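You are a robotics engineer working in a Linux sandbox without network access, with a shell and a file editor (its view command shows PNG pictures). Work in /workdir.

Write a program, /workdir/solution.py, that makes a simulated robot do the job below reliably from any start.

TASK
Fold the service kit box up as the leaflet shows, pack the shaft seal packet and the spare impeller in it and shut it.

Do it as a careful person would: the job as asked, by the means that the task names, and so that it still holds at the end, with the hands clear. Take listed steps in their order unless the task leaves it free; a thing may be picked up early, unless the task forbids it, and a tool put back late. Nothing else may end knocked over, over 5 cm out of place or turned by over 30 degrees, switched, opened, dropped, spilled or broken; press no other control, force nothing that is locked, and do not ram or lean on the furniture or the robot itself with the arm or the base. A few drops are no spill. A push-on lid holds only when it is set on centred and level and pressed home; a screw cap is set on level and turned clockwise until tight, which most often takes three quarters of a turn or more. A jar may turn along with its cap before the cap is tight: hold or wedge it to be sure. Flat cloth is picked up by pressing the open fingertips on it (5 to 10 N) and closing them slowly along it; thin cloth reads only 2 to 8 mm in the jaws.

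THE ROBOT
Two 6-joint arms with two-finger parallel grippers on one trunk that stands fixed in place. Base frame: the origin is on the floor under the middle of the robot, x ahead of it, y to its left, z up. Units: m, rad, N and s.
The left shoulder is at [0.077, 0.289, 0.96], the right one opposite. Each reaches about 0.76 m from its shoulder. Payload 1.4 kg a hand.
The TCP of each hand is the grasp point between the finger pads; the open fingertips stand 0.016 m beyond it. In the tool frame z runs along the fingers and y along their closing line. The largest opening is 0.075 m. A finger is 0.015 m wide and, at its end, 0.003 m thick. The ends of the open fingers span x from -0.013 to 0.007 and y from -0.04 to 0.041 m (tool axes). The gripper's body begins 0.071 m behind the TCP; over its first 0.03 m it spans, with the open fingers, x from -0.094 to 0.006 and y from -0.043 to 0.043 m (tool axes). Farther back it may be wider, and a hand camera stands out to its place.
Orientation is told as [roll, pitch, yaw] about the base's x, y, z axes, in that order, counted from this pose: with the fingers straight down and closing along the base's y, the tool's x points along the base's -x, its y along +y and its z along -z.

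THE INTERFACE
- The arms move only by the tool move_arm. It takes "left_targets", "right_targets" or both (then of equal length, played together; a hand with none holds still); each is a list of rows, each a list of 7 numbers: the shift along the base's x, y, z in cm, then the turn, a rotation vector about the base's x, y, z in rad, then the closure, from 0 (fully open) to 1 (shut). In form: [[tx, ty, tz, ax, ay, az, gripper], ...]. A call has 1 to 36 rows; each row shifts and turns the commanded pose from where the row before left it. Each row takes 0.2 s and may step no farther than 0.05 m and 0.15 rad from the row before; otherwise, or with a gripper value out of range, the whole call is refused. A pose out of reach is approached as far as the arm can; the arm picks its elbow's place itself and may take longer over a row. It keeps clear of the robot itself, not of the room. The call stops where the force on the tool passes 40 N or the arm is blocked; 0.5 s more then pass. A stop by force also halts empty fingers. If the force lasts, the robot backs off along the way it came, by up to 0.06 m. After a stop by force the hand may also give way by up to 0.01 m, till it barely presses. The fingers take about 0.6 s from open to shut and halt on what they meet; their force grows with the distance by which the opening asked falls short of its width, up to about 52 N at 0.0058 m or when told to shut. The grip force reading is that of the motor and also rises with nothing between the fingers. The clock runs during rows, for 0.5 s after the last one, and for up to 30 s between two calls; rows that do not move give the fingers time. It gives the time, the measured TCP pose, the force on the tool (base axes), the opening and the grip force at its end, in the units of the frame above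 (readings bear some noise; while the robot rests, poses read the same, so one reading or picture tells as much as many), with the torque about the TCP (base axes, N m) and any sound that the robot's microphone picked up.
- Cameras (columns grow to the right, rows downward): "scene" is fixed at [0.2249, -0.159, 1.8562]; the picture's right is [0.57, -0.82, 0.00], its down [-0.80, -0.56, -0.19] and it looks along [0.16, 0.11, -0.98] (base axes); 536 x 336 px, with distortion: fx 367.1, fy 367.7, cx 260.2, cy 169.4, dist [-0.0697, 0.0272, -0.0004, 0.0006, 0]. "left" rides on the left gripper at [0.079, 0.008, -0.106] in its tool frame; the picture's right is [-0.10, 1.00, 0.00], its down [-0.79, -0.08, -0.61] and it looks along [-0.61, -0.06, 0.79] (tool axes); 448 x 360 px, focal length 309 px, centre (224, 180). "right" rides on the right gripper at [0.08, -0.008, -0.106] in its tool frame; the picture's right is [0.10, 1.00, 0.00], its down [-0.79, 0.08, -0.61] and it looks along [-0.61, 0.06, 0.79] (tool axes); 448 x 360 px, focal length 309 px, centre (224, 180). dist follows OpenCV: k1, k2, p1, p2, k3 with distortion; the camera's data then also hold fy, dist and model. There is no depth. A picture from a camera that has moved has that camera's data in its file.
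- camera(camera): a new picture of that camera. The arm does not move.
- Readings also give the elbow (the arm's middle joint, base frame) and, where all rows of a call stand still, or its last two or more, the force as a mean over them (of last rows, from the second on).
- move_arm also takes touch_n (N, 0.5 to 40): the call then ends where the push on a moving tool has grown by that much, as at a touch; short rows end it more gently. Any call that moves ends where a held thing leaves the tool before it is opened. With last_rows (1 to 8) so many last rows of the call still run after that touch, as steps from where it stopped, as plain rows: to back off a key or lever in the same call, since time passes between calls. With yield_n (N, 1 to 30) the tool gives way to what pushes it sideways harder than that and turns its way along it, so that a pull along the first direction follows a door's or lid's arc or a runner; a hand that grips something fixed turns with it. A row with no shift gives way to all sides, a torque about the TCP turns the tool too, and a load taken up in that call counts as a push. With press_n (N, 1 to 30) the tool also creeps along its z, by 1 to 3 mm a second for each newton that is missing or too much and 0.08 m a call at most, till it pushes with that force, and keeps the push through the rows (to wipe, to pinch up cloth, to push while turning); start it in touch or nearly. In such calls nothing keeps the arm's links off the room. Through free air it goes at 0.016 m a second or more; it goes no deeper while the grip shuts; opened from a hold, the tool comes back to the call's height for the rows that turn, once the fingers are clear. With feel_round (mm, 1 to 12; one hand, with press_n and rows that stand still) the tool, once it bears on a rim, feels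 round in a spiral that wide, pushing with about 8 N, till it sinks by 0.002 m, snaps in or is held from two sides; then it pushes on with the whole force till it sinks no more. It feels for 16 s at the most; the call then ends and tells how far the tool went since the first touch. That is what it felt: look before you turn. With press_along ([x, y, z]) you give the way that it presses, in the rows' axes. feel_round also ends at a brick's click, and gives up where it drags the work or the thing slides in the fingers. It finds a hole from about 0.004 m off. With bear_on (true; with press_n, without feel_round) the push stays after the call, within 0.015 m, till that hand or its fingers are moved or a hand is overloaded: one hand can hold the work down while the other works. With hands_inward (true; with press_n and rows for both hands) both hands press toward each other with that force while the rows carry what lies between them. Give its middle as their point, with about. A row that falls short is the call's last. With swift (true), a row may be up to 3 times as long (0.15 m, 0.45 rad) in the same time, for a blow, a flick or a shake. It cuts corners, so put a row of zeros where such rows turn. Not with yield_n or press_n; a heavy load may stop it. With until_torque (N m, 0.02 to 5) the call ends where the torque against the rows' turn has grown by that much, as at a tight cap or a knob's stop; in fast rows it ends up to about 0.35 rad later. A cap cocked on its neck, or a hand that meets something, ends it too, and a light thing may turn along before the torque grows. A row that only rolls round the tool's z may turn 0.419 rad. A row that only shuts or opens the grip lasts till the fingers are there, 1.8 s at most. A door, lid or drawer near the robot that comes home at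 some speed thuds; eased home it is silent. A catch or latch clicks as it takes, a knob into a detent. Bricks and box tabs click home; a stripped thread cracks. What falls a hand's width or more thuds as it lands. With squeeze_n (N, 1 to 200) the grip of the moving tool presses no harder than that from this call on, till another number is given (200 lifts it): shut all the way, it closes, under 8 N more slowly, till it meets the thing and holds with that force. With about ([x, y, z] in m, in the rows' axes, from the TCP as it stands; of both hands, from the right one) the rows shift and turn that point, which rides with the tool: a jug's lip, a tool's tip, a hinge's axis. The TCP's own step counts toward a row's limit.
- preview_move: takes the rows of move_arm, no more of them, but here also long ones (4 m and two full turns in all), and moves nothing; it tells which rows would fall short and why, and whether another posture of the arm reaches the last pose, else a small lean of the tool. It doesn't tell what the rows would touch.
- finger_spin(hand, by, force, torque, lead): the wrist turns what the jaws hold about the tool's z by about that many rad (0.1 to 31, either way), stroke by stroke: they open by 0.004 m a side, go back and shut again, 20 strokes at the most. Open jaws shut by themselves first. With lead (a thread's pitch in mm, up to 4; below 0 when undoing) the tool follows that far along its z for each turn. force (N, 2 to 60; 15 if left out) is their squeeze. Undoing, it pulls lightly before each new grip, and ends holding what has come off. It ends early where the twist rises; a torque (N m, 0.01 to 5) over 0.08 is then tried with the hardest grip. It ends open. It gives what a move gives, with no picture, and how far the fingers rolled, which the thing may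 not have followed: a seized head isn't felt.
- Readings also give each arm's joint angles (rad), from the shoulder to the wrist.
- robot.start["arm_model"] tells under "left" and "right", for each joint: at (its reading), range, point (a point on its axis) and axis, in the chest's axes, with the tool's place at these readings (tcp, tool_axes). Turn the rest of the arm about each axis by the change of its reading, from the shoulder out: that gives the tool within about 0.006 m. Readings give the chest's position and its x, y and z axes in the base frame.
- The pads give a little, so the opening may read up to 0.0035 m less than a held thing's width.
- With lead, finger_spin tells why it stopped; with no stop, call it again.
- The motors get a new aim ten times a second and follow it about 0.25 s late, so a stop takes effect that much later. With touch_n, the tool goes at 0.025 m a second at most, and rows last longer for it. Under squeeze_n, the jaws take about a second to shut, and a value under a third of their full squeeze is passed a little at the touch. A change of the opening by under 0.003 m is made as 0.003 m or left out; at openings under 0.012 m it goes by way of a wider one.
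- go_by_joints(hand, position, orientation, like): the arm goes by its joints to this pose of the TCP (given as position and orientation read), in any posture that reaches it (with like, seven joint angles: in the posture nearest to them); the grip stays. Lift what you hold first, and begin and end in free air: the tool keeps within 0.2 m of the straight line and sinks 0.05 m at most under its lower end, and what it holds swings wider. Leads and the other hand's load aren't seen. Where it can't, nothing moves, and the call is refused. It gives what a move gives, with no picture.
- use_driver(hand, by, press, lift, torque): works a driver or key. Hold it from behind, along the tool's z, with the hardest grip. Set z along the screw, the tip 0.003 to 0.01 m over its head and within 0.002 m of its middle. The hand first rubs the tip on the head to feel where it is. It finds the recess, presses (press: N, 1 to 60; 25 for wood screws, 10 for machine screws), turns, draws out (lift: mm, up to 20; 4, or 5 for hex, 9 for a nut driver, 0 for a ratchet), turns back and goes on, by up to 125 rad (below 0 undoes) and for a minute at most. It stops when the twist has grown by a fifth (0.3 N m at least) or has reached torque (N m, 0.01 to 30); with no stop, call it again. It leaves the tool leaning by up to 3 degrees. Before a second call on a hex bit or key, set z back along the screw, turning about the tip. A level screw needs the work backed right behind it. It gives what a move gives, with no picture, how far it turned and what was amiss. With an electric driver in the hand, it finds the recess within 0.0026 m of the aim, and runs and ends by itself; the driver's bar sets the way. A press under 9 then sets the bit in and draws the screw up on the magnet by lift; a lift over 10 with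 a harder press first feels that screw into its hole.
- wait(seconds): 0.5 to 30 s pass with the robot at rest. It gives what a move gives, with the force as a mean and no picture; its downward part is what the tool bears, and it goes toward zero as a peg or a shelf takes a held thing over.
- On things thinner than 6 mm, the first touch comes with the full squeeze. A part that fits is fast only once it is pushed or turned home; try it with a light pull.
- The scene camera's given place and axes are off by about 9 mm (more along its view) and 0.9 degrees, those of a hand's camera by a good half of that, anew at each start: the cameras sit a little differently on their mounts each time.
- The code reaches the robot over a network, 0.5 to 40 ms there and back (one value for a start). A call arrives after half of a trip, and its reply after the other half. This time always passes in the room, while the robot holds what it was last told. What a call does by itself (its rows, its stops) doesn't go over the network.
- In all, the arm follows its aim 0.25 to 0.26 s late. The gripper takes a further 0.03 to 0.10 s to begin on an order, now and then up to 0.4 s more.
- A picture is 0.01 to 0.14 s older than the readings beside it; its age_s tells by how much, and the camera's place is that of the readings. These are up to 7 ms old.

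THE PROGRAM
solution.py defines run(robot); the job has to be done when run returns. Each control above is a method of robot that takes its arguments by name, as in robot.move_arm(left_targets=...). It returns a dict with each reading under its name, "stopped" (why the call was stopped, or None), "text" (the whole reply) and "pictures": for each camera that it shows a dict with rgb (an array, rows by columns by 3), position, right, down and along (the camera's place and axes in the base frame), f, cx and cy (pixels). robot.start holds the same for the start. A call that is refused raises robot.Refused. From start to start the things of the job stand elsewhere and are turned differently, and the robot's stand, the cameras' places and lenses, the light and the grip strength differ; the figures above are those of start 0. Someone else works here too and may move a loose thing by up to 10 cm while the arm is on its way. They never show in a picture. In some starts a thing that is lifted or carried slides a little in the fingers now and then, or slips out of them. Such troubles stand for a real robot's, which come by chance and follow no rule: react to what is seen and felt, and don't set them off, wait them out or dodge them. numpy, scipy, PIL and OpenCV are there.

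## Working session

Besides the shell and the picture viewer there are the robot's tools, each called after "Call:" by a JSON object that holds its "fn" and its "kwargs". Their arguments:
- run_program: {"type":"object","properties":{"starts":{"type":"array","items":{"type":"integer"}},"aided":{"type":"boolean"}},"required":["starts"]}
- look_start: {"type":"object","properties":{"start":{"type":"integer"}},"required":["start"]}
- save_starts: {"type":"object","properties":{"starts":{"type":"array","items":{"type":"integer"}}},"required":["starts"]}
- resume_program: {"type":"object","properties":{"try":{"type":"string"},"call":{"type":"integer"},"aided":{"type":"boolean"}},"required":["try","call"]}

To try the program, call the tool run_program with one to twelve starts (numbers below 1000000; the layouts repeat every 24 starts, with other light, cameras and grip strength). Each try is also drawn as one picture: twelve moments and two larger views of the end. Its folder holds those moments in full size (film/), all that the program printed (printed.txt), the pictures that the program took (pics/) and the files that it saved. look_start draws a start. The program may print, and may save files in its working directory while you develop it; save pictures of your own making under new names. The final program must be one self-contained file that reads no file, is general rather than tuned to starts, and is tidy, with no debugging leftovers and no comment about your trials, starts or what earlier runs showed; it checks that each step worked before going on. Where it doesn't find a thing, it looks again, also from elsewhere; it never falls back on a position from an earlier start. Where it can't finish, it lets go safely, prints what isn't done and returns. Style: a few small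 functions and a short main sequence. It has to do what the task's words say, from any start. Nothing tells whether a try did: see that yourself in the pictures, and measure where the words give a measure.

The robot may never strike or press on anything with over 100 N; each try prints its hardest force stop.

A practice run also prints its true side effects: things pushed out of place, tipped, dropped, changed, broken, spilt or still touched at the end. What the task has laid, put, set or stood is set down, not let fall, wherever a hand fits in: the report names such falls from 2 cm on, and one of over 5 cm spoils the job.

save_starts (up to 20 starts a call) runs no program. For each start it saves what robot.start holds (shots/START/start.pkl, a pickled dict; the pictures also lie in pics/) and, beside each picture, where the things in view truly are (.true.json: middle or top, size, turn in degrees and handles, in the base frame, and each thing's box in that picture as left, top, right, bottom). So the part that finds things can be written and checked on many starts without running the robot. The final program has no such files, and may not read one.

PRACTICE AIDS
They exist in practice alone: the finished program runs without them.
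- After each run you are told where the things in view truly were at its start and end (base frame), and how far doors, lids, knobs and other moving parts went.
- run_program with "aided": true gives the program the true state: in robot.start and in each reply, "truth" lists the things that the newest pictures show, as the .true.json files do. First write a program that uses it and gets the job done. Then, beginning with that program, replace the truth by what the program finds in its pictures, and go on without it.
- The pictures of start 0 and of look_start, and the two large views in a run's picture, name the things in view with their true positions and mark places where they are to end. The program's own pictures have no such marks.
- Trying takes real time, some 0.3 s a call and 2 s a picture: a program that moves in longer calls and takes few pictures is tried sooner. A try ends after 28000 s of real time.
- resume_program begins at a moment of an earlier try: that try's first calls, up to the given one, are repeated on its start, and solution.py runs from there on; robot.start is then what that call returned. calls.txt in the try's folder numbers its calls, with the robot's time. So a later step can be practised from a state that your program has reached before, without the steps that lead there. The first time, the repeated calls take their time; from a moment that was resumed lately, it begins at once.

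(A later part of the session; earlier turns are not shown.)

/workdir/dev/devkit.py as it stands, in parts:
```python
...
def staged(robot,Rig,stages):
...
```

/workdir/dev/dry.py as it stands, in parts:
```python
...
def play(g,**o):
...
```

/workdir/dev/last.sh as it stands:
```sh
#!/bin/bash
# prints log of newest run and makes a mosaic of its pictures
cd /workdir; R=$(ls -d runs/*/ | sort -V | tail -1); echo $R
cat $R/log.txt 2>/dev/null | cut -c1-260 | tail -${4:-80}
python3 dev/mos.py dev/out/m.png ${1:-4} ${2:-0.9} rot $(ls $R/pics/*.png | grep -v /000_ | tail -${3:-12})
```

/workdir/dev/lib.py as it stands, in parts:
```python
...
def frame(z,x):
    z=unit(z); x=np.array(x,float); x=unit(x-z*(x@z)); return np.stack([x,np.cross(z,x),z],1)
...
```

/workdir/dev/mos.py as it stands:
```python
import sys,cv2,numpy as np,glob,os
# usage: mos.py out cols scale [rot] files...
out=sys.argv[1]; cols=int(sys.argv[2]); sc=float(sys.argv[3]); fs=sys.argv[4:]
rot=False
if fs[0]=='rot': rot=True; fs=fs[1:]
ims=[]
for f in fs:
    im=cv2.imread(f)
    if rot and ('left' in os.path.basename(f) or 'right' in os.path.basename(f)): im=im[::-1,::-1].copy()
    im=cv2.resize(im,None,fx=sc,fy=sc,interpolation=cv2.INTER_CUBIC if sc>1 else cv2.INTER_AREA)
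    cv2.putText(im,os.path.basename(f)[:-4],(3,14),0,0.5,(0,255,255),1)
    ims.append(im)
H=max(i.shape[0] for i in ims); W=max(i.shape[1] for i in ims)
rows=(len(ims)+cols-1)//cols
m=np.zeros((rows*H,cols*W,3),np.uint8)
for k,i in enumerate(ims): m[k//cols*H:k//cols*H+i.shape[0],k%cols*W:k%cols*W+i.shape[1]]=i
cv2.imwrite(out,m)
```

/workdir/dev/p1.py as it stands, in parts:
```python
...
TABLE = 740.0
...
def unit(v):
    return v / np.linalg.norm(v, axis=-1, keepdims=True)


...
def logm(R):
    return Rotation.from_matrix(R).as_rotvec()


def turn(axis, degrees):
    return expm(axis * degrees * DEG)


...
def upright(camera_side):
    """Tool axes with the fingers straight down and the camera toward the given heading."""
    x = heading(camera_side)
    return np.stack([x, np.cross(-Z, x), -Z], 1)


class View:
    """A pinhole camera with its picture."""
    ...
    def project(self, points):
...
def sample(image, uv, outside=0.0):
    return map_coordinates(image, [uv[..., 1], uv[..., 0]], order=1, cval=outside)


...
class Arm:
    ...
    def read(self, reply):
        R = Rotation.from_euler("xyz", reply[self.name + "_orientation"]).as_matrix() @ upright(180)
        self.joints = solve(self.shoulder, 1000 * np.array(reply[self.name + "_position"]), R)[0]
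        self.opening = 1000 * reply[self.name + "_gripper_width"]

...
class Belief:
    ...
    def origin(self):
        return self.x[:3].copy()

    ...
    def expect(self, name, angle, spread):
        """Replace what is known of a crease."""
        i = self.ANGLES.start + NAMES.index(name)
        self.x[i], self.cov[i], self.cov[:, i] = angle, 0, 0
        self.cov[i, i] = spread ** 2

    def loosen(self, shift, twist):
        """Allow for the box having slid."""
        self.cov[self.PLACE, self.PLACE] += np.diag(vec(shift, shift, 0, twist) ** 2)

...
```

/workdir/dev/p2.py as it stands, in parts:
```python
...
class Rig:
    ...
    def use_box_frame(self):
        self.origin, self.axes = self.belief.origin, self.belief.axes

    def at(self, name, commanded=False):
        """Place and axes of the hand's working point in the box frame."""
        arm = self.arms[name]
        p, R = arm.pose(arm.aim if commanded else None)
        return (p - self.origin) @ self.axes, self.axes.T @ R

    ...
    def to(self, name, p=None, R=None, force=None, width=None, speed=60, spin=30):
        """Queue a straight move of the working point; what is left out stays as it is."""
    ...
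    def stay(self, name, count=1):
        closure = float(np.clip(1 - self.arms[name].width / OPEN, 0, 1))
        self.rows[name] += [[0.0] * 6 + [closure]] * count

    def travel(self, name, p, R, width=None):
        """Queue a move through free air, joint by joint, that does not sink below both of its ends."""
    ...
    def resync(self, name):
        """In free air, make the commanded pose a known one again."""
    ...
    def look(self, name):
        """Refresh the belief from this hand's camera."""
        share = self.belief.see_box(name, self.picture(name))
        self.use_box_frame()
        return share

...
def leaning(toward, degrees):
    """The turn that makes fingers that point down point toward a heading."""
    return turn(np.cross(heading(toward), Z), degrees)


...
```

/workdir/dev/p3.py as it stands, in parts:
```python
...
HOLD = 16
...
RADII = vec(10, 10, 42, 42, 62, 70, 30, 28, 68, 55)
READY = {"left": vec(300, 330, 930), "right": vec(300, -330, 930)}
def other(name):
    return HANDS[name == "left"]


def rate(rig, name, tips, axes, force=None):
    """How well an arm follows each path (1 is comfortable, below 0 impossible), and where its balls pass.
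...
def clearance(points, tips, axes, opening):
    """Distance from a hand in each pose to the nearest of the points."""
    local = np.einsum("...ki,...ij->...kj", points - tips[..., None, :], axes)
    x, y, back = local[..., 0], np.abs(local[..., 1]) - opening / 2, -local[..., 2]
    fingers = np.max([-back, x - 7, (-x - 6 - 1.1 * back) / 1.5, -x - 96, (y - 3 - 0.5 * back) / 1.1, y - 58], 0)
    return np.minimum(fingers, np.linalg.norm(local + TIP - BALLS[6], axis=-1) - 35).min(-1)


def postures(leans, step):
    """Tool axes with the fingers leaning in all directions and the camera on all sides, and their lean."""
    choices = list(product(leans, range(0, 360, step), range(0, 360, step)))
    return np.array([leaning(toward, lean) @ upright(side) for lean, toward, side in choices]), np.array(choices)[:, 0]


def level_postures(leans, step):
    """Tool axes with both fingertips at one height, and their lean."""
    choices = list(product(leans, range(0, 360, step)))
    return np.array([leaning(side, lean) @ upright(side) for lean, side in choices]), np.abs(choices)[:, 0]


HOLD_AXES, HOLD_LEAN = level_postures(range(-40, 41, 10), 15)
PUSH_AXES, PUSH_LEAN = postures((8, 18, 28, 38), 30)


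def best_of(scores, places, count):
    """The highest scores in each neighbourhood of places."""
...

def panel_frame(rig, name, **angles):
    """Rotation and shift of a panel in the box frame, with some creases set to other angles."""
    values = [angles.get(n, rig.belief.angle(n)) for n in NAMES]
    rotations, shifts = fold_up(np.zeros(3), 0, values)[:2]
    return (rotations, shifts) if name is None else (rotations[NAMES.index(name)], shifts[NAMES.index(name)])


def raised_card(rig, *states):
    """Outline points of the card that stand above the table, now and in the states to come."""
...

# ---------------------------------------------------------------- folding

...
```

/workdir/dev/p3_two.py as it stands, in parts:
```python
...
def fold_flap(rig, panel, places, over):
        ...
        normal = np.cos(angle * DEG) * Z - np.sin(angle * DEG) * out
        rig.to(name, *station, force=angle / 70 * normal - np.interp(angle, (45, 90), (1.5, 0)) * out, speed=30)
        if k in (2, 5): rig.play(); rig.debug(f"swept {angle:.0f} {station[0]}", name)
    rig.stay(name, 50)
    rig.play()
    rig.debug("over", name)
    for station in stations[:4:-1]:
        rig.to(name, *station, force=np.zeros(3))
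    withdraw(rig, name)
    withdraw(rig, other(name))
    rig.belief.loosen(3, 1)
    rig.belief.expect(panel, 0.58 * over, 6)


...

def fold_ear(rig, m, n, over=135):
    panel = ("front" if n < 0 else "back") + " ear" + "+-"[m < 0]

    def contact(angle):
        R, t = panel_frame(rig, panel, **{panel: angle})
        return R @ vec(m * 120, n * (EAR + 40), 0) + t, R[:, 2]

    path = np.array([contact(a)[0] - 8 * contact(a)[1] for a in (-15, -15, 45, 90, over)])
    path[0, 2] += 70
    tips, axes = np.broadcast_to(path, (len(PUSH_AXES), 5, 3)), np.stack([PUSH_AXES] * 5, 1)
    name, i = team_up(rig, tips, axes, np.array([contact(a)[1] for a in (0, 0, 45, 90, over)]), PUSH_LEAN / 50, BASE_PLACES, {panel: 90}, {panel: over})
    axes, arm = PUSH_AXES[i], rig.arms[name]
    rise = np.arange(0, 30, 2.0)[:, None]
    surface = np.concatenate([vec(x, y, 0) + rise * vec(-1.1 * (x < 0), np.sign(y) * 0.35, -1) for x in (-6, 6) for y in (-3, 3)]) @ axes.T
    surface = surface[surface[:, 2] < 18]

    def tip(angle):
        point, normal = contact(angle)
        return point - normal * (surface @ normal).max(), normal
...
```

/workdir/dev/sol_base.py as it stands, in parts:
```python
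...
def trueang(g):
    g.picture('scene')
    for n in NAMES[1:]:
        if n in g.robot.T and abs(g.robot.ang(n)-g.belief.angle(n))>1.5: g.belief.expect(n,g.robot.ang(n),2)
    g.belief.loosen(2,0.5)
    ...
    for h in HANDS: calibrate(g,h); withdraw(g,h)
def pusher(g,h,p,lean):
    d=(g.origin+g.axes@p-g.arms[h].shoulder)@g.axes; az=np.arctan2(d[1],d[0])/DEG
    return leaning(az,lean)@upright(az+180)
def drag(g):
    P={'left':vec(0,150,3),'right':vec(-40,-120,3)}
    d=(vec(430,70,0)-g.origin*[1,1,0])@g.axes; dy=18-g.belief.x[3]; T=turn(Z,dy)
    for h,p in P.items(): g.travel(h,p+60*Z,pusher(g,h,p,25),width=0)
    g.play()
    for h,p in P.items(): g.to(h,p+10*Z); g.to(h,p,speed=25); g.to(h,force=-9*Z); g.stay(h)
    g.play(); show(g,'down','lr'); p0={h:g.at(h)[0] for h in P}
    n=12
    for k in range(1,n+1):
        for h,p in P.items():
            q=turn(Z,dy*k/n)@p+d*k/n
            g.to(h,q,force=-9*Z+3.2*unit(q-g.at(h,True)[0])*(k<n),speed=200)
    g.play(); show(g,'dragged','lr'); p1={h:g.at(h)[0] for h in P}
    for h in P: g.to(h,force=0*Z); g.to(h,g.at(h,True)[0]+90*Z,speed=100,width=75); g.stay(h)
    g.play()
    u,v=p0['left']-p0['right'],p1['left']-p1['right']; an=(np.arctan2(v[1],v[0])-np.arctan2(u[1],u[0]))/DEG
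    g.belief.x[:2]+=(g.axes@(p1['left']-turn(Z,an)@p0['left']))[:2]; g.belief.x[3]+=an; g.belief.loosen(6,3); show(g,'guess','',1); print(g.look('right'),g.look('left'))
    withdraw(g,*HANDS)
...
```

Call:
{"fn": "resume_program", "kwargs": {"try": "030_start21", "call": 32, "aided": true}}

```text
start 21: the program ran to its end; ended at 348 s after 128 calls; force stops 2, the hardest at 40 N; side effects: none; picture: runs/053_start21/film.png
truly, at the start (base frame, m): service kit box middle [0.501, 0.055, 0.741], turned 19.0 degrees; shaft seal packet middle [0.767, -0.179, 0.749], turned -83.0 degrees; service kit box inside top [0.5, 0.056, 0.743], turned 19.0 degrees; spare impeller middle [0.632, -0.221, 0.748], turned -42.0 degrees; service kit box lid flap middle [0.407, 0.334, 0.741], turned to 0.0 degrees (shut 90.0, open 0.0); service kit box left front ear middle [0.426, -0.079, 0.741], turned to -0.0 degrees (shut 90.0, open 0.0); service kit box lid middle [0.436, 0.245, 0.741], turned to 0.0 degrees (shut 90.0, open 0.0); service kit box left side middle [0.393, 0.018, 0.741], turned to -0.0 degrees (shut 90.0, open 0.0); service kit box left lid wing middle [0.339, 0.216, 0.741], turned to 0.0 degrees (shut 90.0, open 0.0); service kit box right lid wing middle [0.532, 0.281, 0.741], turned to 0.0 degrees (shut 90.0, open 0.0); service kit box inner wall middle [0.552, -0.1, 0.741], turned to -0.0 degrees (shut 90.0, open 0.0); service kit box wall top middle [0.543, -0.072, 0.741], turned to -0.0 degrees (shut 90.0, open 0.0); service kit box front wall middle [0.534, -0.043, 0.741], turned to -0.0 degrees (shut 90.0, open 0.0); service kit box left back ear middle [0.361, 0.116, 0.741], turned to 0.0 degrees (shut 90.0, open 0.0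); service kit box back wall middle [0.468, 0.152, 0.741], turned to -0.0 degrees (shut 90.0, open 0.0); service kit box right back ear middle [0.575, 0.188, 0.741], turned to 0.0 degrees (shut 90.0, open 0.0)
truly, at the end (base frame, m): service kit box middle [0.426, 0.078, 0.742], turned 20.0 degrees; shaft seal packet middle [0.767, -0.179, 0.749], turned -83.0 degrees; service kit box inside top [0.426, 0.08, 0.743], turned 20.0 degrees; spare impeller middle [0.632, -0.221, 0.748], turned -42.0 degrees; service kit box lid flap middle [0.327, 0.355, 0.742], turned to 0.3 degrees (shut 90.0, open 0.0); service kit box lid middle [0.358, 0.268, 0.741], turned to 0.0 degrees (shut 90.0, open 0.0); service kit box left lid wing middle [0.261, 0.236, 0.742], turned to 1.4 degrees (shut 90.0, open 0.0); service kit box right lid wing middle [0.453, 0.305, 0.742], turned to 0.2 degrees (shut 90.0, open 0.0); service kit box back wall middle [0.391, 0.175, 0.741], turned to 0.0 degrees (shut 90.0, open 0.0); service kit box left back ear middle [0.285, 0.137, 0.742], turned to 0.2 degrees (shut 90.0, open 0.0); service kit box right back ear middle [0.498, 0.213, 0.742], turned to 0.8 degrees (shut 90.0, open 0.0); service kit box left front ear middle [0.354, -0.057, 0.742], turned to -0.0 degrees (shut 90.0, open 0.0); service kit box inner wall middle [0.481, -0.074, 0.751], turned to 17.4 degrees (shut 90.0, open 0.0); service kit box left side middle [0.32, 0.04, 0.742], turned to 1.0 degrees (shut 90.0, open 0.0); service kit box wall top middle [0.471, -0.047, 0.742], turned to 2.3 degrees (shut 90.0, open 0.0); service kit box right side middle [0.533, 0.116, 0.742], turned to 0.6 degrees (shut 90.0, open 0.0)
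truly, parts that move: service kit box lid flap turns from 90 (shut) to 0 (open) degrees: 0 at the start, 0 to 0.3 on the way, 0.3 at the end; service kit box left front ear turns from 90 (shut) to 0 (open) degrees: -0 at the start, -0 to -0 on the way, -0 at the end; service kit box lid turns from 90 (shut) to 0 (open) degrees: 0 at the start, -0.1 to 0.1 on the way, 0 at the end; service kit box left side turns from 90 (shut) to 0 (open) degrees: -0 at the start, -0 to 1.6 on the way, 1 at the end; service kit box left lid wing turns from 90 (shut) to 0 (open) degrees: 0 at the start, 0 to 2.2 on the way, 1.4 at the end; service kit box right lid wing turns from 90 (shut) to 0 (open) degrees: 0 at the start, -0.5 to 0.2 on the way, 0.2 at the end; service kit box inner wall turns from 90 (shut) to 0 (open) degrees: -0 at the start, -0.1 to 38.5 on the way, 17.4 at the end; service kit box wall top turns from 90 (shut) to 0 (open) degrees: -0 at the start, -0 to 16.2 on the way, 2.3 at the end
```

```bash
cd /workdir; dev/last.sh 4 0.9 12 120 2>&1 | grep -v '^    \|^  File'
```

```text
runs/053_start21/
resume (np.float64(0.00040000000000001146), '/workdir/dev/ck/030_start21_drag.key')
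straddle side+ left (50, 180, -18) 0.9011096787749442 0.9795918367346939
36 pinched 22 l:71,51,1 P-4,1,-18 w66.3 g11 box[448  76 741] 18 t0
37 tilted 14 l:68,52,1 P-4,1,-21 w63.7 g0
   ! 38 ['stopped in row 4 (left hand): the arm was blocked (hand on something outside); the commanded pose is now the measured one']
a move was cut short: stopped in row 4 (left hand): the arm was blocked (hand on something outside); the commanded pose is now the measured one
straddle side+ left (50, 180, -18) 0.9006060595521964 0.9813084112149533
43 pinched 22 l:76,54,2 P-4,0,-19 w42.6 g4 be+=2
44 tilted 14 l:85,55,-0 P-4,0,-21 w41.9 g0
   ! 45 ['stopped in row 4 (left hand): the arm was blocked (hand on something outside); the commanded pose is now the measured one']
a move was cut short: stopped in row 4 (left hand): the arm was blocked (hand on something outside); the commanded pose is now the measured one
straddle side+ left (50, 180, -18) 0.9004697873756963 0.9811320754716981
50 pinched 22 l:76,55,0 P-4,0,-19 w42.0 g4
   ! 51 ['stopped in row 6 (left hand): the arm was blocked (hand on something outside); the commanded pose is now the measured one']
a move was cut short: stopped in row 6 (left hand): the arm was blocked (hand on something outside); the commanded pose is now the measured one
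straddle side- left (0, 0, 12) 0.9146547360475987 0.9864864864864865
57 pinched 22 l:-81,5,3 P5,0,-23 w58.2 g7 box[444  75 741] 18 t0
58 tilted 14 l:-84,5,4 P4,1,-23 w56.2 g0
59 tilted 23 l:-83,5,4 P4,0,-22 w52.3 g0
60 released l:-124,7,76 P1,0,2 w74.7 g0
straddle side- left (0, 0, 12) 0.9153837789003927 0.972972972972973
64 pinched 22 l:-81,6,2 P5,-0,-22 w62.0 g8 box[441  74 741] 18 t0
65 tilted 14 l:-83,6,4 P4,1,-23 w59.9 g0
66 tilted 23 l:-82,6,4 P3,0,-23 w55.9 g0
67 released l:-123,8,76 P1,0,4 w74.7 g0
straddle side- left (0, 0, 12) 0.9158135836200629 0.9594594594594594
71 pinched 22 l:-81,6,3 P5,-0,-22 w60.6 g8 box[437  73 741] 18 t0
72 tilted 14 l:-83,6,4 P4,1,-23 w57.6 g0 s-=2
73 tilted 23 l:-83,6,4 P4,0,-23 w55.8 g0
74 released l:-123,8,76 P1,0,3 w75.0 g0
straddle wing+ left (0, 180, 0) 0.8810603810880162 0.978494623655914
79 pinched 22 l:74,215,0 P-5,1,-21 w34.6 g10
80 tilted 14 l:85,215,-1 P-5,0,-18 w31.9 g0
81 tilted 23 l:84,215,-2 P-5,0,-18 w27.8 g0
82 released l:100,219,71 P0,-1,2 w74.6 g0
straddle wing+ left (0, 180, 0) 0.8807038085344341 0.9797979797979798
86 pinched 22 l:76,214,0 P-5,1,-21 w32.6 g5 box[434  72 742] 19 t0
87 tilted 14 l:86,214,-1 P-4,-0,-18 w30.9 g0
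88 tilted 23 l:85,214,-2 P-4,0,-19 w26.9 g0
89 released l:102,218,71 P-0,-1,3 w75.0 g0
straddle wing+ left (0, 180, 0) 0.8815580559745105 1.0
93 pinched 22 l:77,214,1 P-5,1,-22 w31.5 g5
94 tilted 14 l:87,215,-1 P-4,0,-19 w29.8 g0
95 tilted 23 l:86,215,-2 P-4,0,-18 w25.7 g0
96 released l:103,217,71 P0,-1,2 w74.9 g0 box[432  69 742] 19 t0
straddle wing- left (0, 0, 0) 0.8778336039843129 1.0
101 pinched 22 l:-74,217,1 P6,2,-25 w51.2 g15
102 tilted 14 l:-79,217,2 P4,1,-25 w47.8 g0 w-=2
103 tilted 23 l:-78,217,2 P3,1,-24 w43.8 g0
104 released l:-112,216,75 P1,0,3 w74.5 g0
straddle wing- left (0, 0, 0) 0.8789892840995281 1.0
108 pinched 22 l:-74,217,1 P6,2,-25 w50.6 g9
109 tilted 14 l:-78,217,2 P4,2,-25 w48.4 g0
110 tilted 23 l:-77,217,2 P3,1,-24 w44.2 g0
111 released l:-113,217,75 P2,-0,4 w74.7 g0
straddle wing- left (0, 0, 0) 0.8790807799450397 1.0
115 pinched 22 l:-75,217,1 P6,2,-27 w50.1 g12 box[429  68 742] 19 t0
116 tilted 14 l:-79,216,2 P4,1,-24 w47.2 g0
117 tilted 23 l:-78,216,2 P3,1,-24 w43.2 g0
118 released l:-113,216,74 P2,-0,5 w74.7 g0
straddle flap left (0, 180, 0) 0.9329033133542328 0.9375
123 pinched 22 l:-8,265,1 P-1,-4,-22 w54.2 g7 box[429  71 742] 19 t0
124 tilted 14 l:-7,267,2 P-0,-4,-16 w52.3 g0
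125 tilted 23 l:-7,266,2 P1,-4,-13 w48.1 g0
126 released l:-13,298,74 P1,-3,14 w74.5 g0
straddle flap left (0, 180, 0) 0.933014251098905 0.9682539682539683
130 pinched 22 l:-7,265,1 P-1,-4,-22 w55.0 g6 box[428  75 742] 19 t0
131 tilted 14 l:-6,267,1 P-0,-4,-15 w53.0 g0
132 tilted 23 l:-6,266,2 P1,-4,-13 w48.9 g0
133 released l:-12,297,75 P1,-3,13 w74.6 g0
straddle flap left (0, 180, 0) 0.9334787802166002 0.967741935483871
   ! 137 ['stopped in row 3 (left hand): the force on the tool passed its limit at 40 N (the readings are from after the stop); the commanded pose is now the measured one']
a move was cut short: stopped in row 3 (left hand): the force on the tool passed its limit at 40 N (the readings are from after the stop); the commanded pose is now the measured one
straddle inner right (0, 0, 12) 0.9593800744340797 0.9615384615384616
143 pinched 22 r:1,-123,0 P1,4,-20 w62.7 g7
144 tilted 14 r:1,-122,1 P1,4,-25 w62.0 g2 in=9 tp=10
145 tilted 23 r:2,-123,1 P1,4,-21 w59.2 g7 in=14 tp=14
146 tilted 32 r:3,-125,1 P1,4,-21 w56.0 g5 in=20 tp=16
   ! 147 ['stopped in row 2 (right hand): the force on the tool passed its limit at 40 N (the readings are from after the stop); the commanded pose is now the measured one']
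a move was cut short: stopped in row 2 (right hand): the force on the tool passed its limit at 40 N (the readings are from after the stop); the commanded pose is now the measured one
straddle inner right (0, 0, 12) 0.9600048861751731 0.9090909090909091
152 pinched 22 r:-4,-122,-1 P0,4,-18 w61.6 g8 in=4 tp=1
153 tilted 14 r:-2,-121,1 P0,4,-22 w60.6 g2 in=12 tp=9
154 tilted 23 r:-2,-123,1 P0,4,-19 w57.8 g8 in=18 tp=13
155 tilted 32 r:-1,-124,1 P-0,4,-18 w54.0 g6 in=22 tp=16
156 tilted 40 r:-1,-125,1 P0,4,-20 w51.7 g12 in=36 tp=11
158 released r:-5,-158,73 P-1,0,5 w75.0 g0 box[426  78 742] 20 t0 in=17 tp=2
160 == test box[426  78 742] 20 t0 in=17 tp=2 | est[430.1  66.4 743.2  18.9] in=28 fl=2 w-=5 w+=-5
```

```bash
cd /workdir; cat dev/rect.py; python3 dev/rect.py; ls dev/out | head -40
```

```text
import pickle,json,glob,numpy as np,cv2
def project(pic,P):
    d=P-pic['position']; x=d@pic['right']; y=d@pic['down']; z=d@pic['along']
    z=np.where(z>1e-3,z,1e-3)
    x=x/z;y=y/z
    if 'dist' in pic:
        k1,k2,p1,p2,k3=pic['dist']; r2=x*x+y*y; f=1+k1*r2+k2*r2*r2+k3*r2**3
        x,y=x*f+2*p1*x*y+p2*(r2+2*x*x), y*f+p1*(r2+2*y*y)+2*p2*x*y
    return np.stack([pic['f']*x+pic['cx'],pic.get('fy',pic['f'])*y+pic['cy']],-1)
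if __name__=='__main__':
    ims=[]
    res=0.004
    X,Y=np.meshgrid(np.arange(1.0,-0.1,-res),np.arange(0.75,-0.45,-res),indexing='ij')
    P=np.stack([X,Y,0*X+0.741],-1)
    for s in range(24):
        pic=pickle.load(open(f'shots/{s}/start.pkl','rb'))['pictures']['scene']
        uv=project(pic,P).astype(np.float32)
        im=cv2.remap(pic['rgb'],uv[...,0],uv[...,1],cv2.INTER_LINEAR)
        px=lambda x,y:(int((0.75-y)/res),int((1.0-x)/res))
        for y in(0.3,-0.3):
            cv2.circle(im,px(0.06,y),4,(255,0,0),-1); cv2.circle(im,px(0.06,y),int(0.534/res),(255,0,0),1)
        cv2.drawMarker(im,px(0.35,0),(0,255,0),0,8)
        cv2.putText(im,str(s),(5,20),0,0.7,(255,255,0),2)
        ims.append(im)
    cv2.imwrite('dev/out/m.png',np.vstack([np.hstack(ims[i*6:i*6+6]) for i in range(4)])[...,::-1])
a.png
m.png
```

View /workdir/dev/out/m.png

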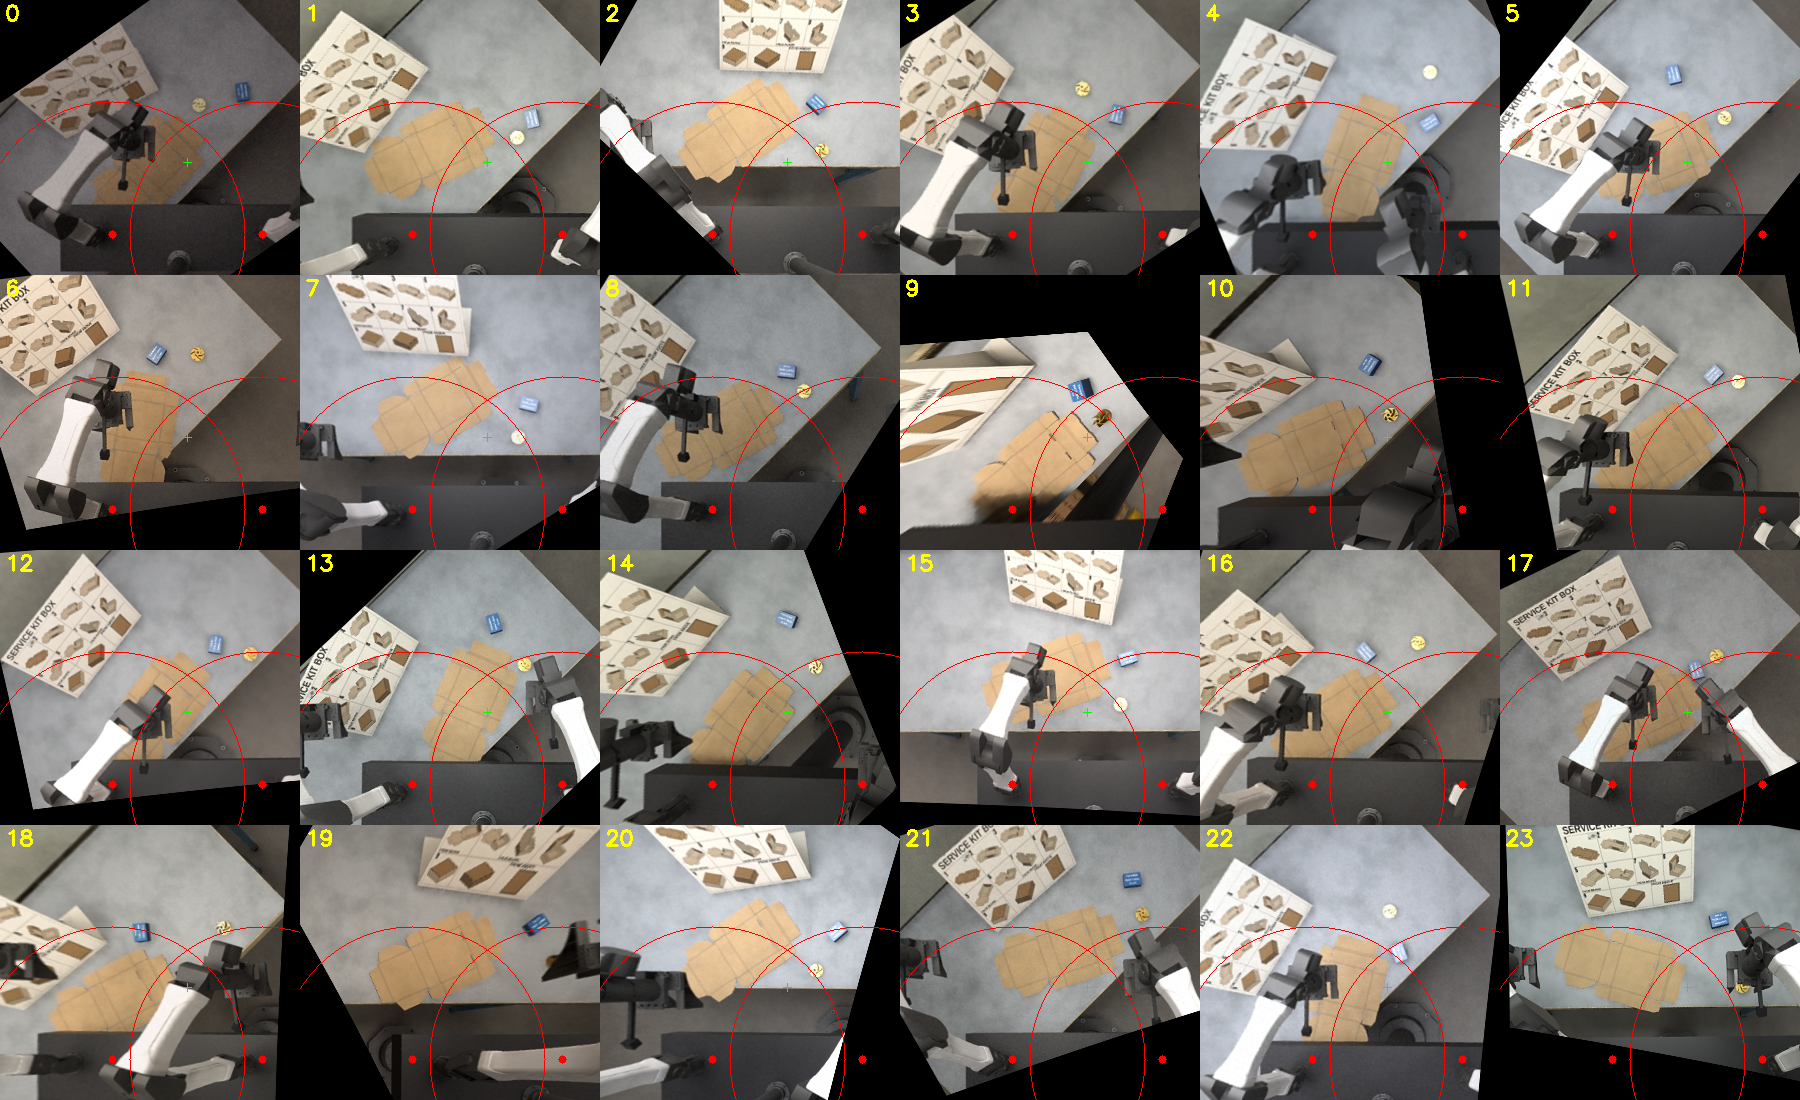

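```bash
cd /workdir; cp dev/p3.py dev/p3_pump.py; python3 - <<'E'
s=open('dev/p3_two.py').read()
head=s[:s.index('HOLD_AXES, HOLD_LEAN')]
mid=s[s.index('def panel_frame'):s.index('# ---------------------------------------------------------------- folding')]
new=head+'''PUSH_AXES, PUSH_LEAN = postures((8, 18, 28, 38), 30)


'''+mid+'''class Holds:
    """Ways for one hand to keep the box still: fingertip places, tool axes, costs, and the force it presses with."""

    def __init__(self, tips, axes, cost, press):
        self.tips, self.axes, self.cost, self.press = tips, axes, cost, press


def pins(rig, places, *states):
    """Both fingertips of the open hand press the card down."""
    axes, lean = level_postures(range(-30, 31, 10), 15)
    tips, axes, lean = np.repeat(places, len(axes), 0), np.tile(axes, (len(places), 1, 1)), np.tile(lean, len(places))
    room = clearance(raised_card(rig, *states), tips, axes, OPEN)
    return Holds(tips + 6 * np.abs(axes[:, 2, :1]) * Z, axes, lean / 150 + np.maximum(1.5 - room / 6, 0), HOLD)


def grips(walls):
    """The jaws take a raised side wall from above."""
    choices = list(product(walls, (-45, -20, 5, 30, 50), (90, 270), (-20, -10, 0, 10, 20, 30)))
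    return Holds(np.array([vec(m * SIDE, y, 26) for m, y, _, _ in choices]),
                 np.array([leaning(side, -lean) @ upright(side) for _, _, side, lean in choices]),
                 np.array([abs(lean) / 150 for *_, lean in choices]), 0)


def best_of(scores, places, count):
    """The highest scores in each neighbourhood of places."""
    group = np.unique(np.round(places / 20), axis=0, return_inverse=True)[1].ravel()
    order = np.argsort(-scores)
    return np.concatenate([order[group[order] == g][:count] for g in range(group.max() + 1)])


def share_out(rig, tips, axes, force, cost, holds):
    """Pick the working hand and one of its paths, and the other hand's hold."""
    best = None
    for name in HANDS:
        work, a = rate(rig, name, tips, axes, force)
        hold, b = rate(rig, other(name), holds.tips[:, None] + [0 * Z, 70 * Z], np.stack([holds.axes] * 2, 1),
                       np.array([-holds.press * Z, 0 * Z]))
        work, hold = work - cost, hold - holds.cost
        i, j = best_of(work, tips[:, 1], 25), best_of(hold, holds.tips, 40)
        i, j = i[work[i] > work.max() - 1.5], j[hold[j] > hold.max() - 1.5]
        twist = np.abs(np.cross(tips[i, None] - holds.tips[j, None], force)[..., 2]).max(-1) * (holds.press > 0)
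        gap = cdist(a[i].reshape(-1, 3), b[j, ::2].reshape(-1, 3)).reshape(len(i), -1, len(RADII), len(j), 2, len(RADII))
        gap = ((gap.min((1, 4)) - RADII).min(-1) - RADII[:, None]).min(1)
        total = work[i, None] + hold[j] + np.minimum(gap / 12 - 2.5, 0) - np.maximum(twist - 150, 0) / 100
        u, v = np.unravel_index(total.argmax(), total.shape)
        if best is None or total[u, v] > best[0]:
            best = total[u, v], name, i[u], j[v], (work[i[u]], hold[j[v]], gap[u, v], twist[u, v])
    return best


# ---------------------------------------------------------------- holding and moving the box

def withdraw(rig, *names):
    """Let go, lift the hands off and take them to their own sides."""
    for name in names:
        arm = rig.arms[name]
        if arm.width == 0:
            arm.width = 40
            rig.stay(name, 4)
            rig.play()
        rig.to(name, force=np.zeros(3))
        arm.point = TIP
        p = rig.at(name, commanded=True)[0]
        rig.to(name, p + max(0, 100 - p[2]) * Z, speed=100)
        rig.travel(name, (READY[name] - rig.origin) @ rig.axes, rig.axes.T @ leaning(0, 15) @ upright(180), width=OPEN)
        rig.play()
        if name in rig.adrift:
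            rig.resync(name)


def approach(rig, name, tip, axes):
    rig.arms[name].point = TIP
    rig.travel(name, tip, axes, width=OPEN)
    rig.stay(name)
    rig.play()
    return rig.look(name)


def take_hold(rig, name, holds, j):
    place = holds.tips[j]
    seen = approach(rig, name, place + 80 * Z, holds.axes[j])
    if holds.press:
        rig.to(name, place + 14 * Z, speed=100)
        rig.to(name, place, speed=25)
        rig.to(name, force=-holds.press * Z)
    else:
        rig.to(name, place, speed=100)
        rig.stay(name)
        rig.to(name, width=25, speed=30)
        rig.stay(name, 2)
        rig.arms[name].width = 0
        rig.stay(name, 6)
    rig.play(squeeze_n=25)
    rig.debug(f"hold {seen:.2f}", name)


def team_up(rig, tips, axes, force, cost, holds):
    """Hold the box with one hand and bring the other to the start of the best path. Returns that hand and path."""
    score, name, i, j, parts = share_out(rig, tips, axes, force, cost, holds)
    print(name, np.array(parts), "z", axes[i, 0, :, 2] * 10, "x", axes[i, 0, :, 0] * 10, "hold", holds.tips[j], holds.axes[j, :, 2] * 10, holds.axes[j, :, 0] * 10)
    take_hold(rig, other(name), holds, j)
    rig.belief.loosen(2, 1.5)
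    print("look", round(approach(rig, name, tips[i, 0], axes[i, 0]), 2))
    return name, i


def slide_box(rig, centre, yaw, holds):
    """Take hold of the box and slide it over the table to another place."""
    shift, twist = (vec(*centre, rig.origin[2]) - rig.origin) @ rig.axes, yaw - rig.belief.x[3]
    stages = [(0, 70), (0, 0), (0.5, 0), (1, 0), (1, 70)]
    tips = np.stack([holds.tips @ turn(Z, u * twist).T + u * shift + up * Z for u, up in stages], 1)
    axes = np.stack([turn(Z, u * twist) @ holds.axes for u, _ in stages], 1)
    force = np.array([-holds.press * Z * (up == 0) for _, up in stages])
    scores = {name: rate(rig, name, tips, axes, force)[0] - holds.cost for name in HANDS}
    name = max(HANDS, key=lambda n: scores[n].max())
    j = scores[name].argmax()
    print("slide", name, scores[name][j], holds.tips[j])
    take_hold(rig, name, holds, j)
    p0, R0 = rig.at(name)
    count = int(max(np.linalg.norm(tips[j, 3] - tips[j, 1]) / 10, abs(twist) / 3)) + 1
    drag = 0.33 * holds.press * unit(tips[j, 3] - tips[j, 1] + 1e-6)
    for u in np.arange(1, count + 1) / count:
        T = turn(Z, u * twist)
        rig.to(name, T @ holds.tips[j] + u * shift, T @ holds.axes[j], force=drag - holds.press * Z)
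    rig.to(name, force=-holds.press * Z)
    rig.play()
    rig.debug("slid", name)
    p1, R1 = rig.at(name)
    turned = logm(R1 @ R0.T)[2] / DEG
    rig.belief.x[:2] += (rig.axes @ (p1 - turn(Z, turned) @ p0))[:2]
    rig.belief.x[3] += turned
    rig.belief.loosen(8, 4)
    rig.use_box_frame()
    rig.arms[name].width = OPEN
    rig.stay(name, 4)
    rig.play()
    rig.to(name, force=np.zeros(3))
    rig.to(name, rig.at(name, commanded=True)[0] + 90 * Z, speed=100)
    rig.stay(name)
    rig.play()
    print("look", round(rig.look(name), 2))
    withdraw(rig, name)


# ---------------------------------------------------------------- folding

def jaws_across(out, side, lean, tilt):
    """Tool axes with the jaws closing across a crease; the fingers lean along it and tilt toward the free edge."""
    along = np.cross(out, Z)
    return turn(along, tilt) @ turn(out, lean) @ upright(np.arctan2(along[1], along[0]) / DEG + side)


def finger(out, axes, opening):
    """The fingertip that lies farther along `out`, in the tool frame."""
    return TIP + np.sign(out @ axes[:, 1]) * opening / 2 * Y


def poses(out, stations, opening):
    """Hand poses for stations of (place of the fingertip farther along `out`, tool axes)."""
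    return (np.array([[place + R @ (TIP - finger(out, R, opening)) for place, R in path] for path in stations]),
            np.array([[R for _, R in path] for path in stations]))


# flap: point on its crease, direction to its free edge, length, where along the crease a hand may take it
FLAPS = {"flap": (FLAP * Y, Y, 44.7, (-35, 0, 35)), "inner": (-136.5 * Y, -Y, 49.3, (-12, 0, 12))}
for _m, _tag in ((1, "+"), (-1, "-")):
    FLAPS["side" + _tag] = (_m * SIDE * X, _m * X, 53.5, (-40, -20, 0, 20, 40))
    FLAPS["wing" + _tag] = (_m * WING * X + 215 * Y, _m * X, 45.5, (-15, 0, 15))
HOOK = 28.0


def hook_place(out, length, angle, tilt):
    """The fingertip behind a flap that stands at this angle, 14 mm inside its edge."""
    c, s = np.cos(angle * DEG), np.sin(angle * DEG)
    radius, behind = length - 14, CARD / 2 + 14 / np.tan(min(angle - tilt, 90) * DEG)
    return (radius * c + behind * s) * out + max(4, CARD / 2 + radius * s - behind * c) * Z


def lift_edge(rig, name, crease, out, length, angle=45):
    """Press a fingertip against a flat flap's edge and carry the edge up by friction."""
    holder, edge = other(name), crease + length * out
    held = rig.arms[holder].force @ rig.axes
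    rig.to(name, edge + 8 * out + 14 * Z, width=HOOK, speed=100)
    rig.stay(name)
    rig.to(name, edge + 8 * out, speed=25)
    rig.to(name, force=-3 * Z)
    rig.to(name, edge, force=-2.5 * Z - 6.5 * out, speed=15)
    rig.to(holder, force=held + 3 * out)
    rig.stay(name, 2)
    rig.play()
    rig.debug("at edge", name)
    crease = rig.at(name)[0] * [1, 1, 0] + crease[2] * Z - length * out
    for a in np.linspace(5, angle, 9):
        T = turn(np.cross(out, Z), a)
        rig.to(name, crease + length * T @ out, force=T @ (a / 30 * Z - 6 * out), speed=25)
    rig.stay(name, 3)
    rig.play()
    rig.debug("lifted", name)
    rig.to(holder, force=held)
    return crease


def fold_flap(rig, panel, holds, over):
    """Lift a flap's edge, slip the finger behind it, carry it past upright and hold it till the crease has set."""
    crease, out, length, slides = FLAPS[panel]
    along, angles = np.abs(np.cross(out, Z)), np.linspace(55, over, 10)
    choices = list(product(slides, (0, 180), range(-36, 37, 9), (-8, -14, -20)))

    def path(slide, side, lean, tilt, angles):
        start = crease + slide * along + 6 * abs(np.sin(lean * DEG)) * Z
        axes = jaws_across(out, side, lean, tilt)
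        return [(start + length * out + up * Z, axes) for up in (80, 0)] + [
            (start + hook_place(out, length, a, tilt), axes) for a in angles]

    cost = np.array([(lean / 50) ** 2 + abs(slide) / 300 + tilt / 60 for slide, _, lean, tilt in choices])
    forces = np.array([0 * Z, -3 * Z - 6.5 * out, -2 * out, -3 * out, -4 * Z - out])
    name, i = team_up(rig, *poses(out, [path(*c, vec(50, 90, over)) for c in choices], HOOK), forces, cost, holds)
    print(panel, choices[i])
    _, (edge, axes), *stations = path(*choices[i], angles)
    rig.arms[name].point = finger(out, axes, HOOK)
    shift = lift_edge(rig, name, edge - length * out, out, length) - edge + length * out
    for k, (angle, (place, _)) in enumerate(zip(angles, stations)):
        normal = np.cos(angle * DEG) * Z - np.sin(angle * DEG) * out
        radial = np.sin(angle * DEG) * Z + np.cos(angle * DEG) * out
        rig.to(name, place + shift, force=angle / 45 * normal - np.interp(angle, (55, 90), (2, 0)) * radial, speed=30)
        if k in (0, 3): rig.play(); rig.debug(f"swept {angle:.0f} {place + shift}", name)
    rig.stay(name, 45)
    rig.play()
    rig.debug(f"over {place + shift}", name)
    for place, _ in stations[:1:-1]:
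        rig.to(name, place + shift, force=np.zeros(3))
    withdraw(rig, name, other(name))
    rig.belief.loosen(3, 1)
    rig.belief.expect(panel, 0.58 * over, 6)


BASE_PLACES = np.array([[x, y, CARD] for x in (-45, -20, 0, 20, 45) for y in (-40, -20, 0, 20, 40)])
LID_PLACES = np.array([[x, y, CARD] for x in (-45, -20, 0, 20, 45) for y in (170, 190, 210, 230)])


'''+s[s.index('def fold_ear'):].replace("def fold_ear(rig, m, n, over=135)","def fold_ear(rig, m, n, holds, over=125)").replace("BASE_PLACES, {panel: 90}, {panel: over})","holds)").replace("    withdraw(rig, name)\n    withdraw(rig, other(name))","    withdraw(rig, name, other(name))").replace("width=0)","width=1)")
open('dev/p3.py','w').write(new)
s=open('dev/sol_base.py').read()
s=s[:s.index('def pusher')]+'''def move1(g): slide_box(g,(420,70),45,pins(g,BASE_PLACES))
def side1(g): fold_flap(g,'side-',pins(g,BASE_PLACES,{'side-':138}),138); trueang(g)
def side2(g): fold_flap(g,'side+',grips([-1]),138); trueang(g)
def ear1(g): fold_ear(g,1,-1,grips([1,-1])); trueang(g)
def ear2(g): fold_ear(g,-1,-1,grips([1,-1])); trueang(g)
def run(robot): staged(robot,Rig,[calib,move1,side1,side2,ear1,ear2])
'''
open('solution.py','w').write(s)
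E
rm dev/ck/030_start21_drag.*; python3 dev/dry.py 030_start21_calib move1 side1 side2 ear1 ear2
```

```text
slide left 0.9641002786530553 [-45.  40.   3.]
look 1
== move1 0.5
right [  1.1   0.9  29.4 260. ] z [ 3.3  3.1 -8.9] x [-1.1  9.5  2.9] hold [45. 40.  4.] [-1.7  0.4 -9.8] [-9.5  2.5  1.7]
look 1
side- (0, 0, -18, -20)
== side1 3.3
left [ 1.2  0.8 30.8  0. ] z [-3.4 -1.6 -9.3] x [-0.5  9.9 -1.5] hold [-86.5  50.   26. ] [-0.  -1.7 -9.8] [-0.  -9.8  1.7]
look 1
side+ (20, 180, -9, -20)
== side2 0.2
left [ 0.5  0.7 28.8  0. ] z [-0.  -3.1 -9.5] x [-8.7 -4.8  1.5] hold [-86.5  50.   26. ] [-0.  -3.4 -9.4] [-0.  -9.4  3.4]
look 1
== ear1 0.2
right [ 0.8  0.9 34.5  0. ] z [ 0.   1.4 -9.9] x [-5.   8.6  1.2] hold [86.5 50.  26. ] [-0.  -1.7 -9.8] [ 0.   9.8 -1.7]
look 1
== ear2 0.2
```

Call:
{"fn": "resume_program", "kwargs": {"try": "030_start21", "call": 24, "aided": true}}

```text
start 21: the program ran to its end; ended at 118 s after 29 calls; force stops 0; side effects: none; picture: runs/054_start21/film.png
truly, at the start (base frame, m): service kit box middle [0.501, 0.055, 0.741], turned 19.0 degrees; shaft seal packet middle [0.767, -0.179, 0.749], turned -83.0 degrees; service kit box inside top [0.5, 0.056, 0.743], turned 19.0 degrees; spare impeller middle [0.632, -0.221, 0.748], turned -42.0 degrees; service kit box lid flap middle [0.407, 0.334, 0.741], turned to 0.0 degrees (shut 90.0, open 0.0); service kit box left front ear middle [0.426, -0.079, 0.741], turned to -0.0 degrees (shut 90.0, open 0.0); service kit box lid middle [0.436, 0.245, 0.741], turned to 0.0 degrees (shut 90.0, open 0.0); service kit box left side middle [0.393, 0.018, 0.741], turned to -0.0 degrees (shut 90.0, open 0.0); service kit box left lid wing middle [0.339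, 0.216, 0.741], turned to 0.0 degrees (shut 90.0, open 0.0); service kit box right lid wing middle [0.532, 0.281, 0.741], turned to 0.0 degrees (shut 90.0, open 0.0); service kit box inner wall middle [0.552, -0.1, 0.741], turned to -0.0 degrees (shut 90.0, open 0.0); service kit box wall top middle [0.543, -0.072, 0.741], turned to -0.0 degrees (shut 90.0, open 0.0); service kit box front wall middle [0.534, -0.043, 0.741], turned to -0.0 degrees (shut 90.0, open 0.0); service kit box left back ear middle [0.361, 0.116, 0.741], turned to 0.0 degrees (shut 90.0, open 0.0); service kit box back wall middle [0.468, 0.152, 0.741], turned to -0.0 degrees (shut 90.0, open 0.0); service kit box right back ear middle [0.575, 0.188, 0.741], turned to 0.0 degrees (shut 90.0, open 0.0)
truly, at the end (base frame, m): service kit box middle [0.439, 0.065, 0.741], turned 33.0 degrees; shaft seal packet middle [0.767, -0.179, 0.749], turned -83.0 degrees; service kit box inside top [0.438, 0.066, 0.743], turned 33.0 degrees; spare impeller middle [0.632, -0.221, 0.748], turned -42.0 degrees; service kit box left side middle [0.344, 0.003, 0.742], turned to 0.3 degrees (shut 90.0, open 0.0); service kit box left front ear middle [0.4, -0.083, 0.742], turned to -0.0 degrees (shut 90.0, open 0.0); service kit box front wall middle [0.495, -0.022, 0.742], turned to 0.0 degrees (shut 90.0, open 0.0); service kit box right back ear middle [0.479, 0.212, 0.742], turned to 0.1 degrees (shut 90.0, open 0.0); service kit box wall top middle [0.511, -0.047, 0.742], turned to 0.0 degrees (shut 90.0, open 0.0); service kit box right side middle [0.534, 0.126, 0.742], turned to 0.2 degrees (shut 90.0, open 0.0); service kit box inner wall middle [0.527, -0.072, 0.742], turned to 0.0 degrees (shut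 90.0, open 0.0); service kit box right lid wing middle [0.414, 0.292, 0.742], turned to 0.0 degrees (shut 90.0, open 0.0); service kit box back wall middle [0.383, 0.152, 0.742], turned to 0.0 degrees (shut 90.0, open 0.0); service kit box left back ear middle [0.289, 0.09, 0.742], turned to 0.1 degrees (shut 90.0, open 0.0); service kit box lid middle [0.33, 0.234, 0.742], turned to -0.0 degrees (shut 90.0, open 0.0); service kit box right front ear middle [0.59, 0.04, 0.742], turned to 0.1 degrees (shut 90.0, open 0.0)
truly, parts that move: service kit box lid flap turns from 90 (shut) to 0 (open) degrees: 0 at the start, 0 to 0 on the way, 0 at the end; service kit box left front ear turns from 90 (shut) to 0 (open) degrees: -0 at the start, -0 to -0 on the way, -0 at the end; service kit box lid turns from 90 (shut) to 0 (open) degrees: 0 at the start, -0.1 to 0 on the way, -0 at the end; service kit box left side turns from 90 (shut) to 0 (open) degrees: -0 at the start, -0 to 0.3 on the way, 0.3 at the end; service kit box left lid wing turns from 90 (shut) to 0 (open) degrees: 0 at the start, 0 to 0.1 on the way, 0.1 at the end; service kit box right lid wing turns from 90 (shut) to 0 (open) degrees: 0 at the start, 0 to 0 on the way, 0 at the end; service kit box inner wall turns from 90 (shut) to 0 (open) degrees: -0 at the start, -0 to -0 on the way, 0 at the end; service kit box wall top turns from 90 (shut) to 0 (open) degrees: -0 at the start, -0 to -0 on the way, 0 at the end
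```

```bash
cd /workdir; dev/last.sh 4 0.9 12 120 2>&1 | grep -v '^    \|^  File'
```

```text
runs/054_start21/
resume (np.float64(0.0008000000000000784), '/workdir/dev/ck/030_start21_calib.key')
slide left 0.9641002786530553 [-45.  40.   3.]
27 hold 0.98 l:-48,39,3 P0,1,-16 w74.9 g0 box[501  55 741] 19 t0
28 slid l:-120,59,4 P-1,1,-16 w74.7 g0 box[440  65 741] 33 t0
look 0.0
33 == move1 box[439  65 741] 33 t0 | est[434.9  69.7 741.7  45.2] 
right [  1.2   0.9  14.6 130. ] z [ 3.4  0.  -9.4] x [ 0. 10.  0.] hold [45. 20.  4.] [-1.5  0.9 -9.8] [-8.5  4.9  1.7]
36 hold 0.00 l:44,19,2 P0,1,-15 w75.0 g0
look 0.0
side- (0, 0, 0, -20)
39 at edge r:-142,2,2 P8,0,-5 w28.9 g4
40 lifted r:-91,-5,52 P1,0,-2 w28.2 g0
41 swept 55 [-115.6    2.    30.8] r:-98,-2,36 P-1,0,0 w28.2 g0
42 swept 83 [-95.1   2.   40.5] r:-79,-0,46 P-0,0,0 w28.2 g0
44 over [-60.3   2.   29. ] r:-50,-1,27 P0,0,-1 w28.2 g0
48 == side1 box[439  65 741] 33 t0 | est[434.9  69.7 741.7  45.2] 
left [ 1.1  0.9 42.6  0. ] z [-3.4 -1.6 -9.3] x [-0.5  9.9 -1.5] hold [-86.5 -45.   26. ] [  0.   0. -10.] [ 0. 10.  0.]
51 hold 0.00 r:-88,-45,21 P-0,-0,1 w0.0 g10
look 0.99
side+ (40, 180, -9, -20)
Traceback (most recent call last):
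p1.Stuck: a pose is out of the left arm's reach

53 failed l:127,86,82 P-1,-1,14 w75.0 g0 r:-71,-52,21 P-0,-0,1 w0.0 g11 box[439  65 741] 33 t0 | est[438.6  56.9 741.6  31.3] 
```

```bash
cd /workdir; cat > dev/t3.py <<'E'
import sys; sys.path.insert(0,'/workdir/dev')
from p1 import *
import pickle,json
GRID=np.stack([*np.meshgrid(np.arange(100,1000,4.),np.arange(-500,700,4.),indexing='ij'),np.full((225,300),TABLE)],-1)
ims=[]
for s in [0,2,4,6,9,10,14,19,20,22,29,53]:
    pic=pickle.load(open(f'shots/{s}/start.pkl','rb'))['pictures']['scene']; v=View(pic)
    uv=v.project(GRID); top=np.stack([sample(gaussian_filter(v.rgb[...,c],0.7),uv) for c in range(3)],-1)+4
    L=np.log(top); warm=L[...,0]-L[...,2]; lum=L.mean(2)
    T=json.load(open(f'shots/{s}/pics/000_scene.true.json'))['things']
    sel=(np.abs(GRID[...,0]-600)<100)&(np.abs(GRID[...,1]+50)<100)
    w0,l0=np.median(warm[sel]),np.median(lum[sel])
    print(s,np.round(v.position),round(w0,2),round(np.exp(l0)), np.round(np.percentile(warm-w0,[90,97]),2))
    a=cv2.applyColorMap(np.clip((warm-w0+0.3)/1.3*255,0,255).astype(np.uint8),cv2.COLORMAP_TURBO)
    b=cv2.applyColorMap(np.clip((lum-l0+1)/1.6*255,0,255).astype(np.uint8),cv2.COLORMAP_TURBO)
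    ims.append(np.hstack([a[::-1,::-1],b[::-1,::-1]]))
cv2.imwrite('dev/out/m.png',np.vstack([np.hstack(ims[i*3:i*3+3]) for i in range(4)]))
E
python3 dev/t3.py
```

```text
0 [ 225. -159. 1856.] 0.03 113 [0.32 0.51]
2 [  95.  238. 1795.] 0.01 200 [0.43 0.46]
4 [ 630. -297. 1723.] -0.08 189 [0.45 0.48]
6 [ 212.    5. 1844.] 0.09 158 [0.4  0.51]
9 [ 777. -543. 1035.] 0.04 211 [0.45 0.54]
10 [ 516. -616. 1488.] 0.01 156 [0.5  0.52]
14 [ 653. -498. 1596.] 0.01 174 [0.45 0.5 ]
19 [ 161.  764. 1444.] 0.08 150 [0.47 0.5 ]
20 [ 311. -503. 1681.] -0.05 206 [0.43 0.46]
22 [ 422. -159. 1867.] -0.07 204 [0.31 0.47]
29 [ 308. -206. 1842.] 0.02 179 [0.33 0.49]
53 [ 392. -277. 1824.] 0.03 168 [0.35 0.49]
```

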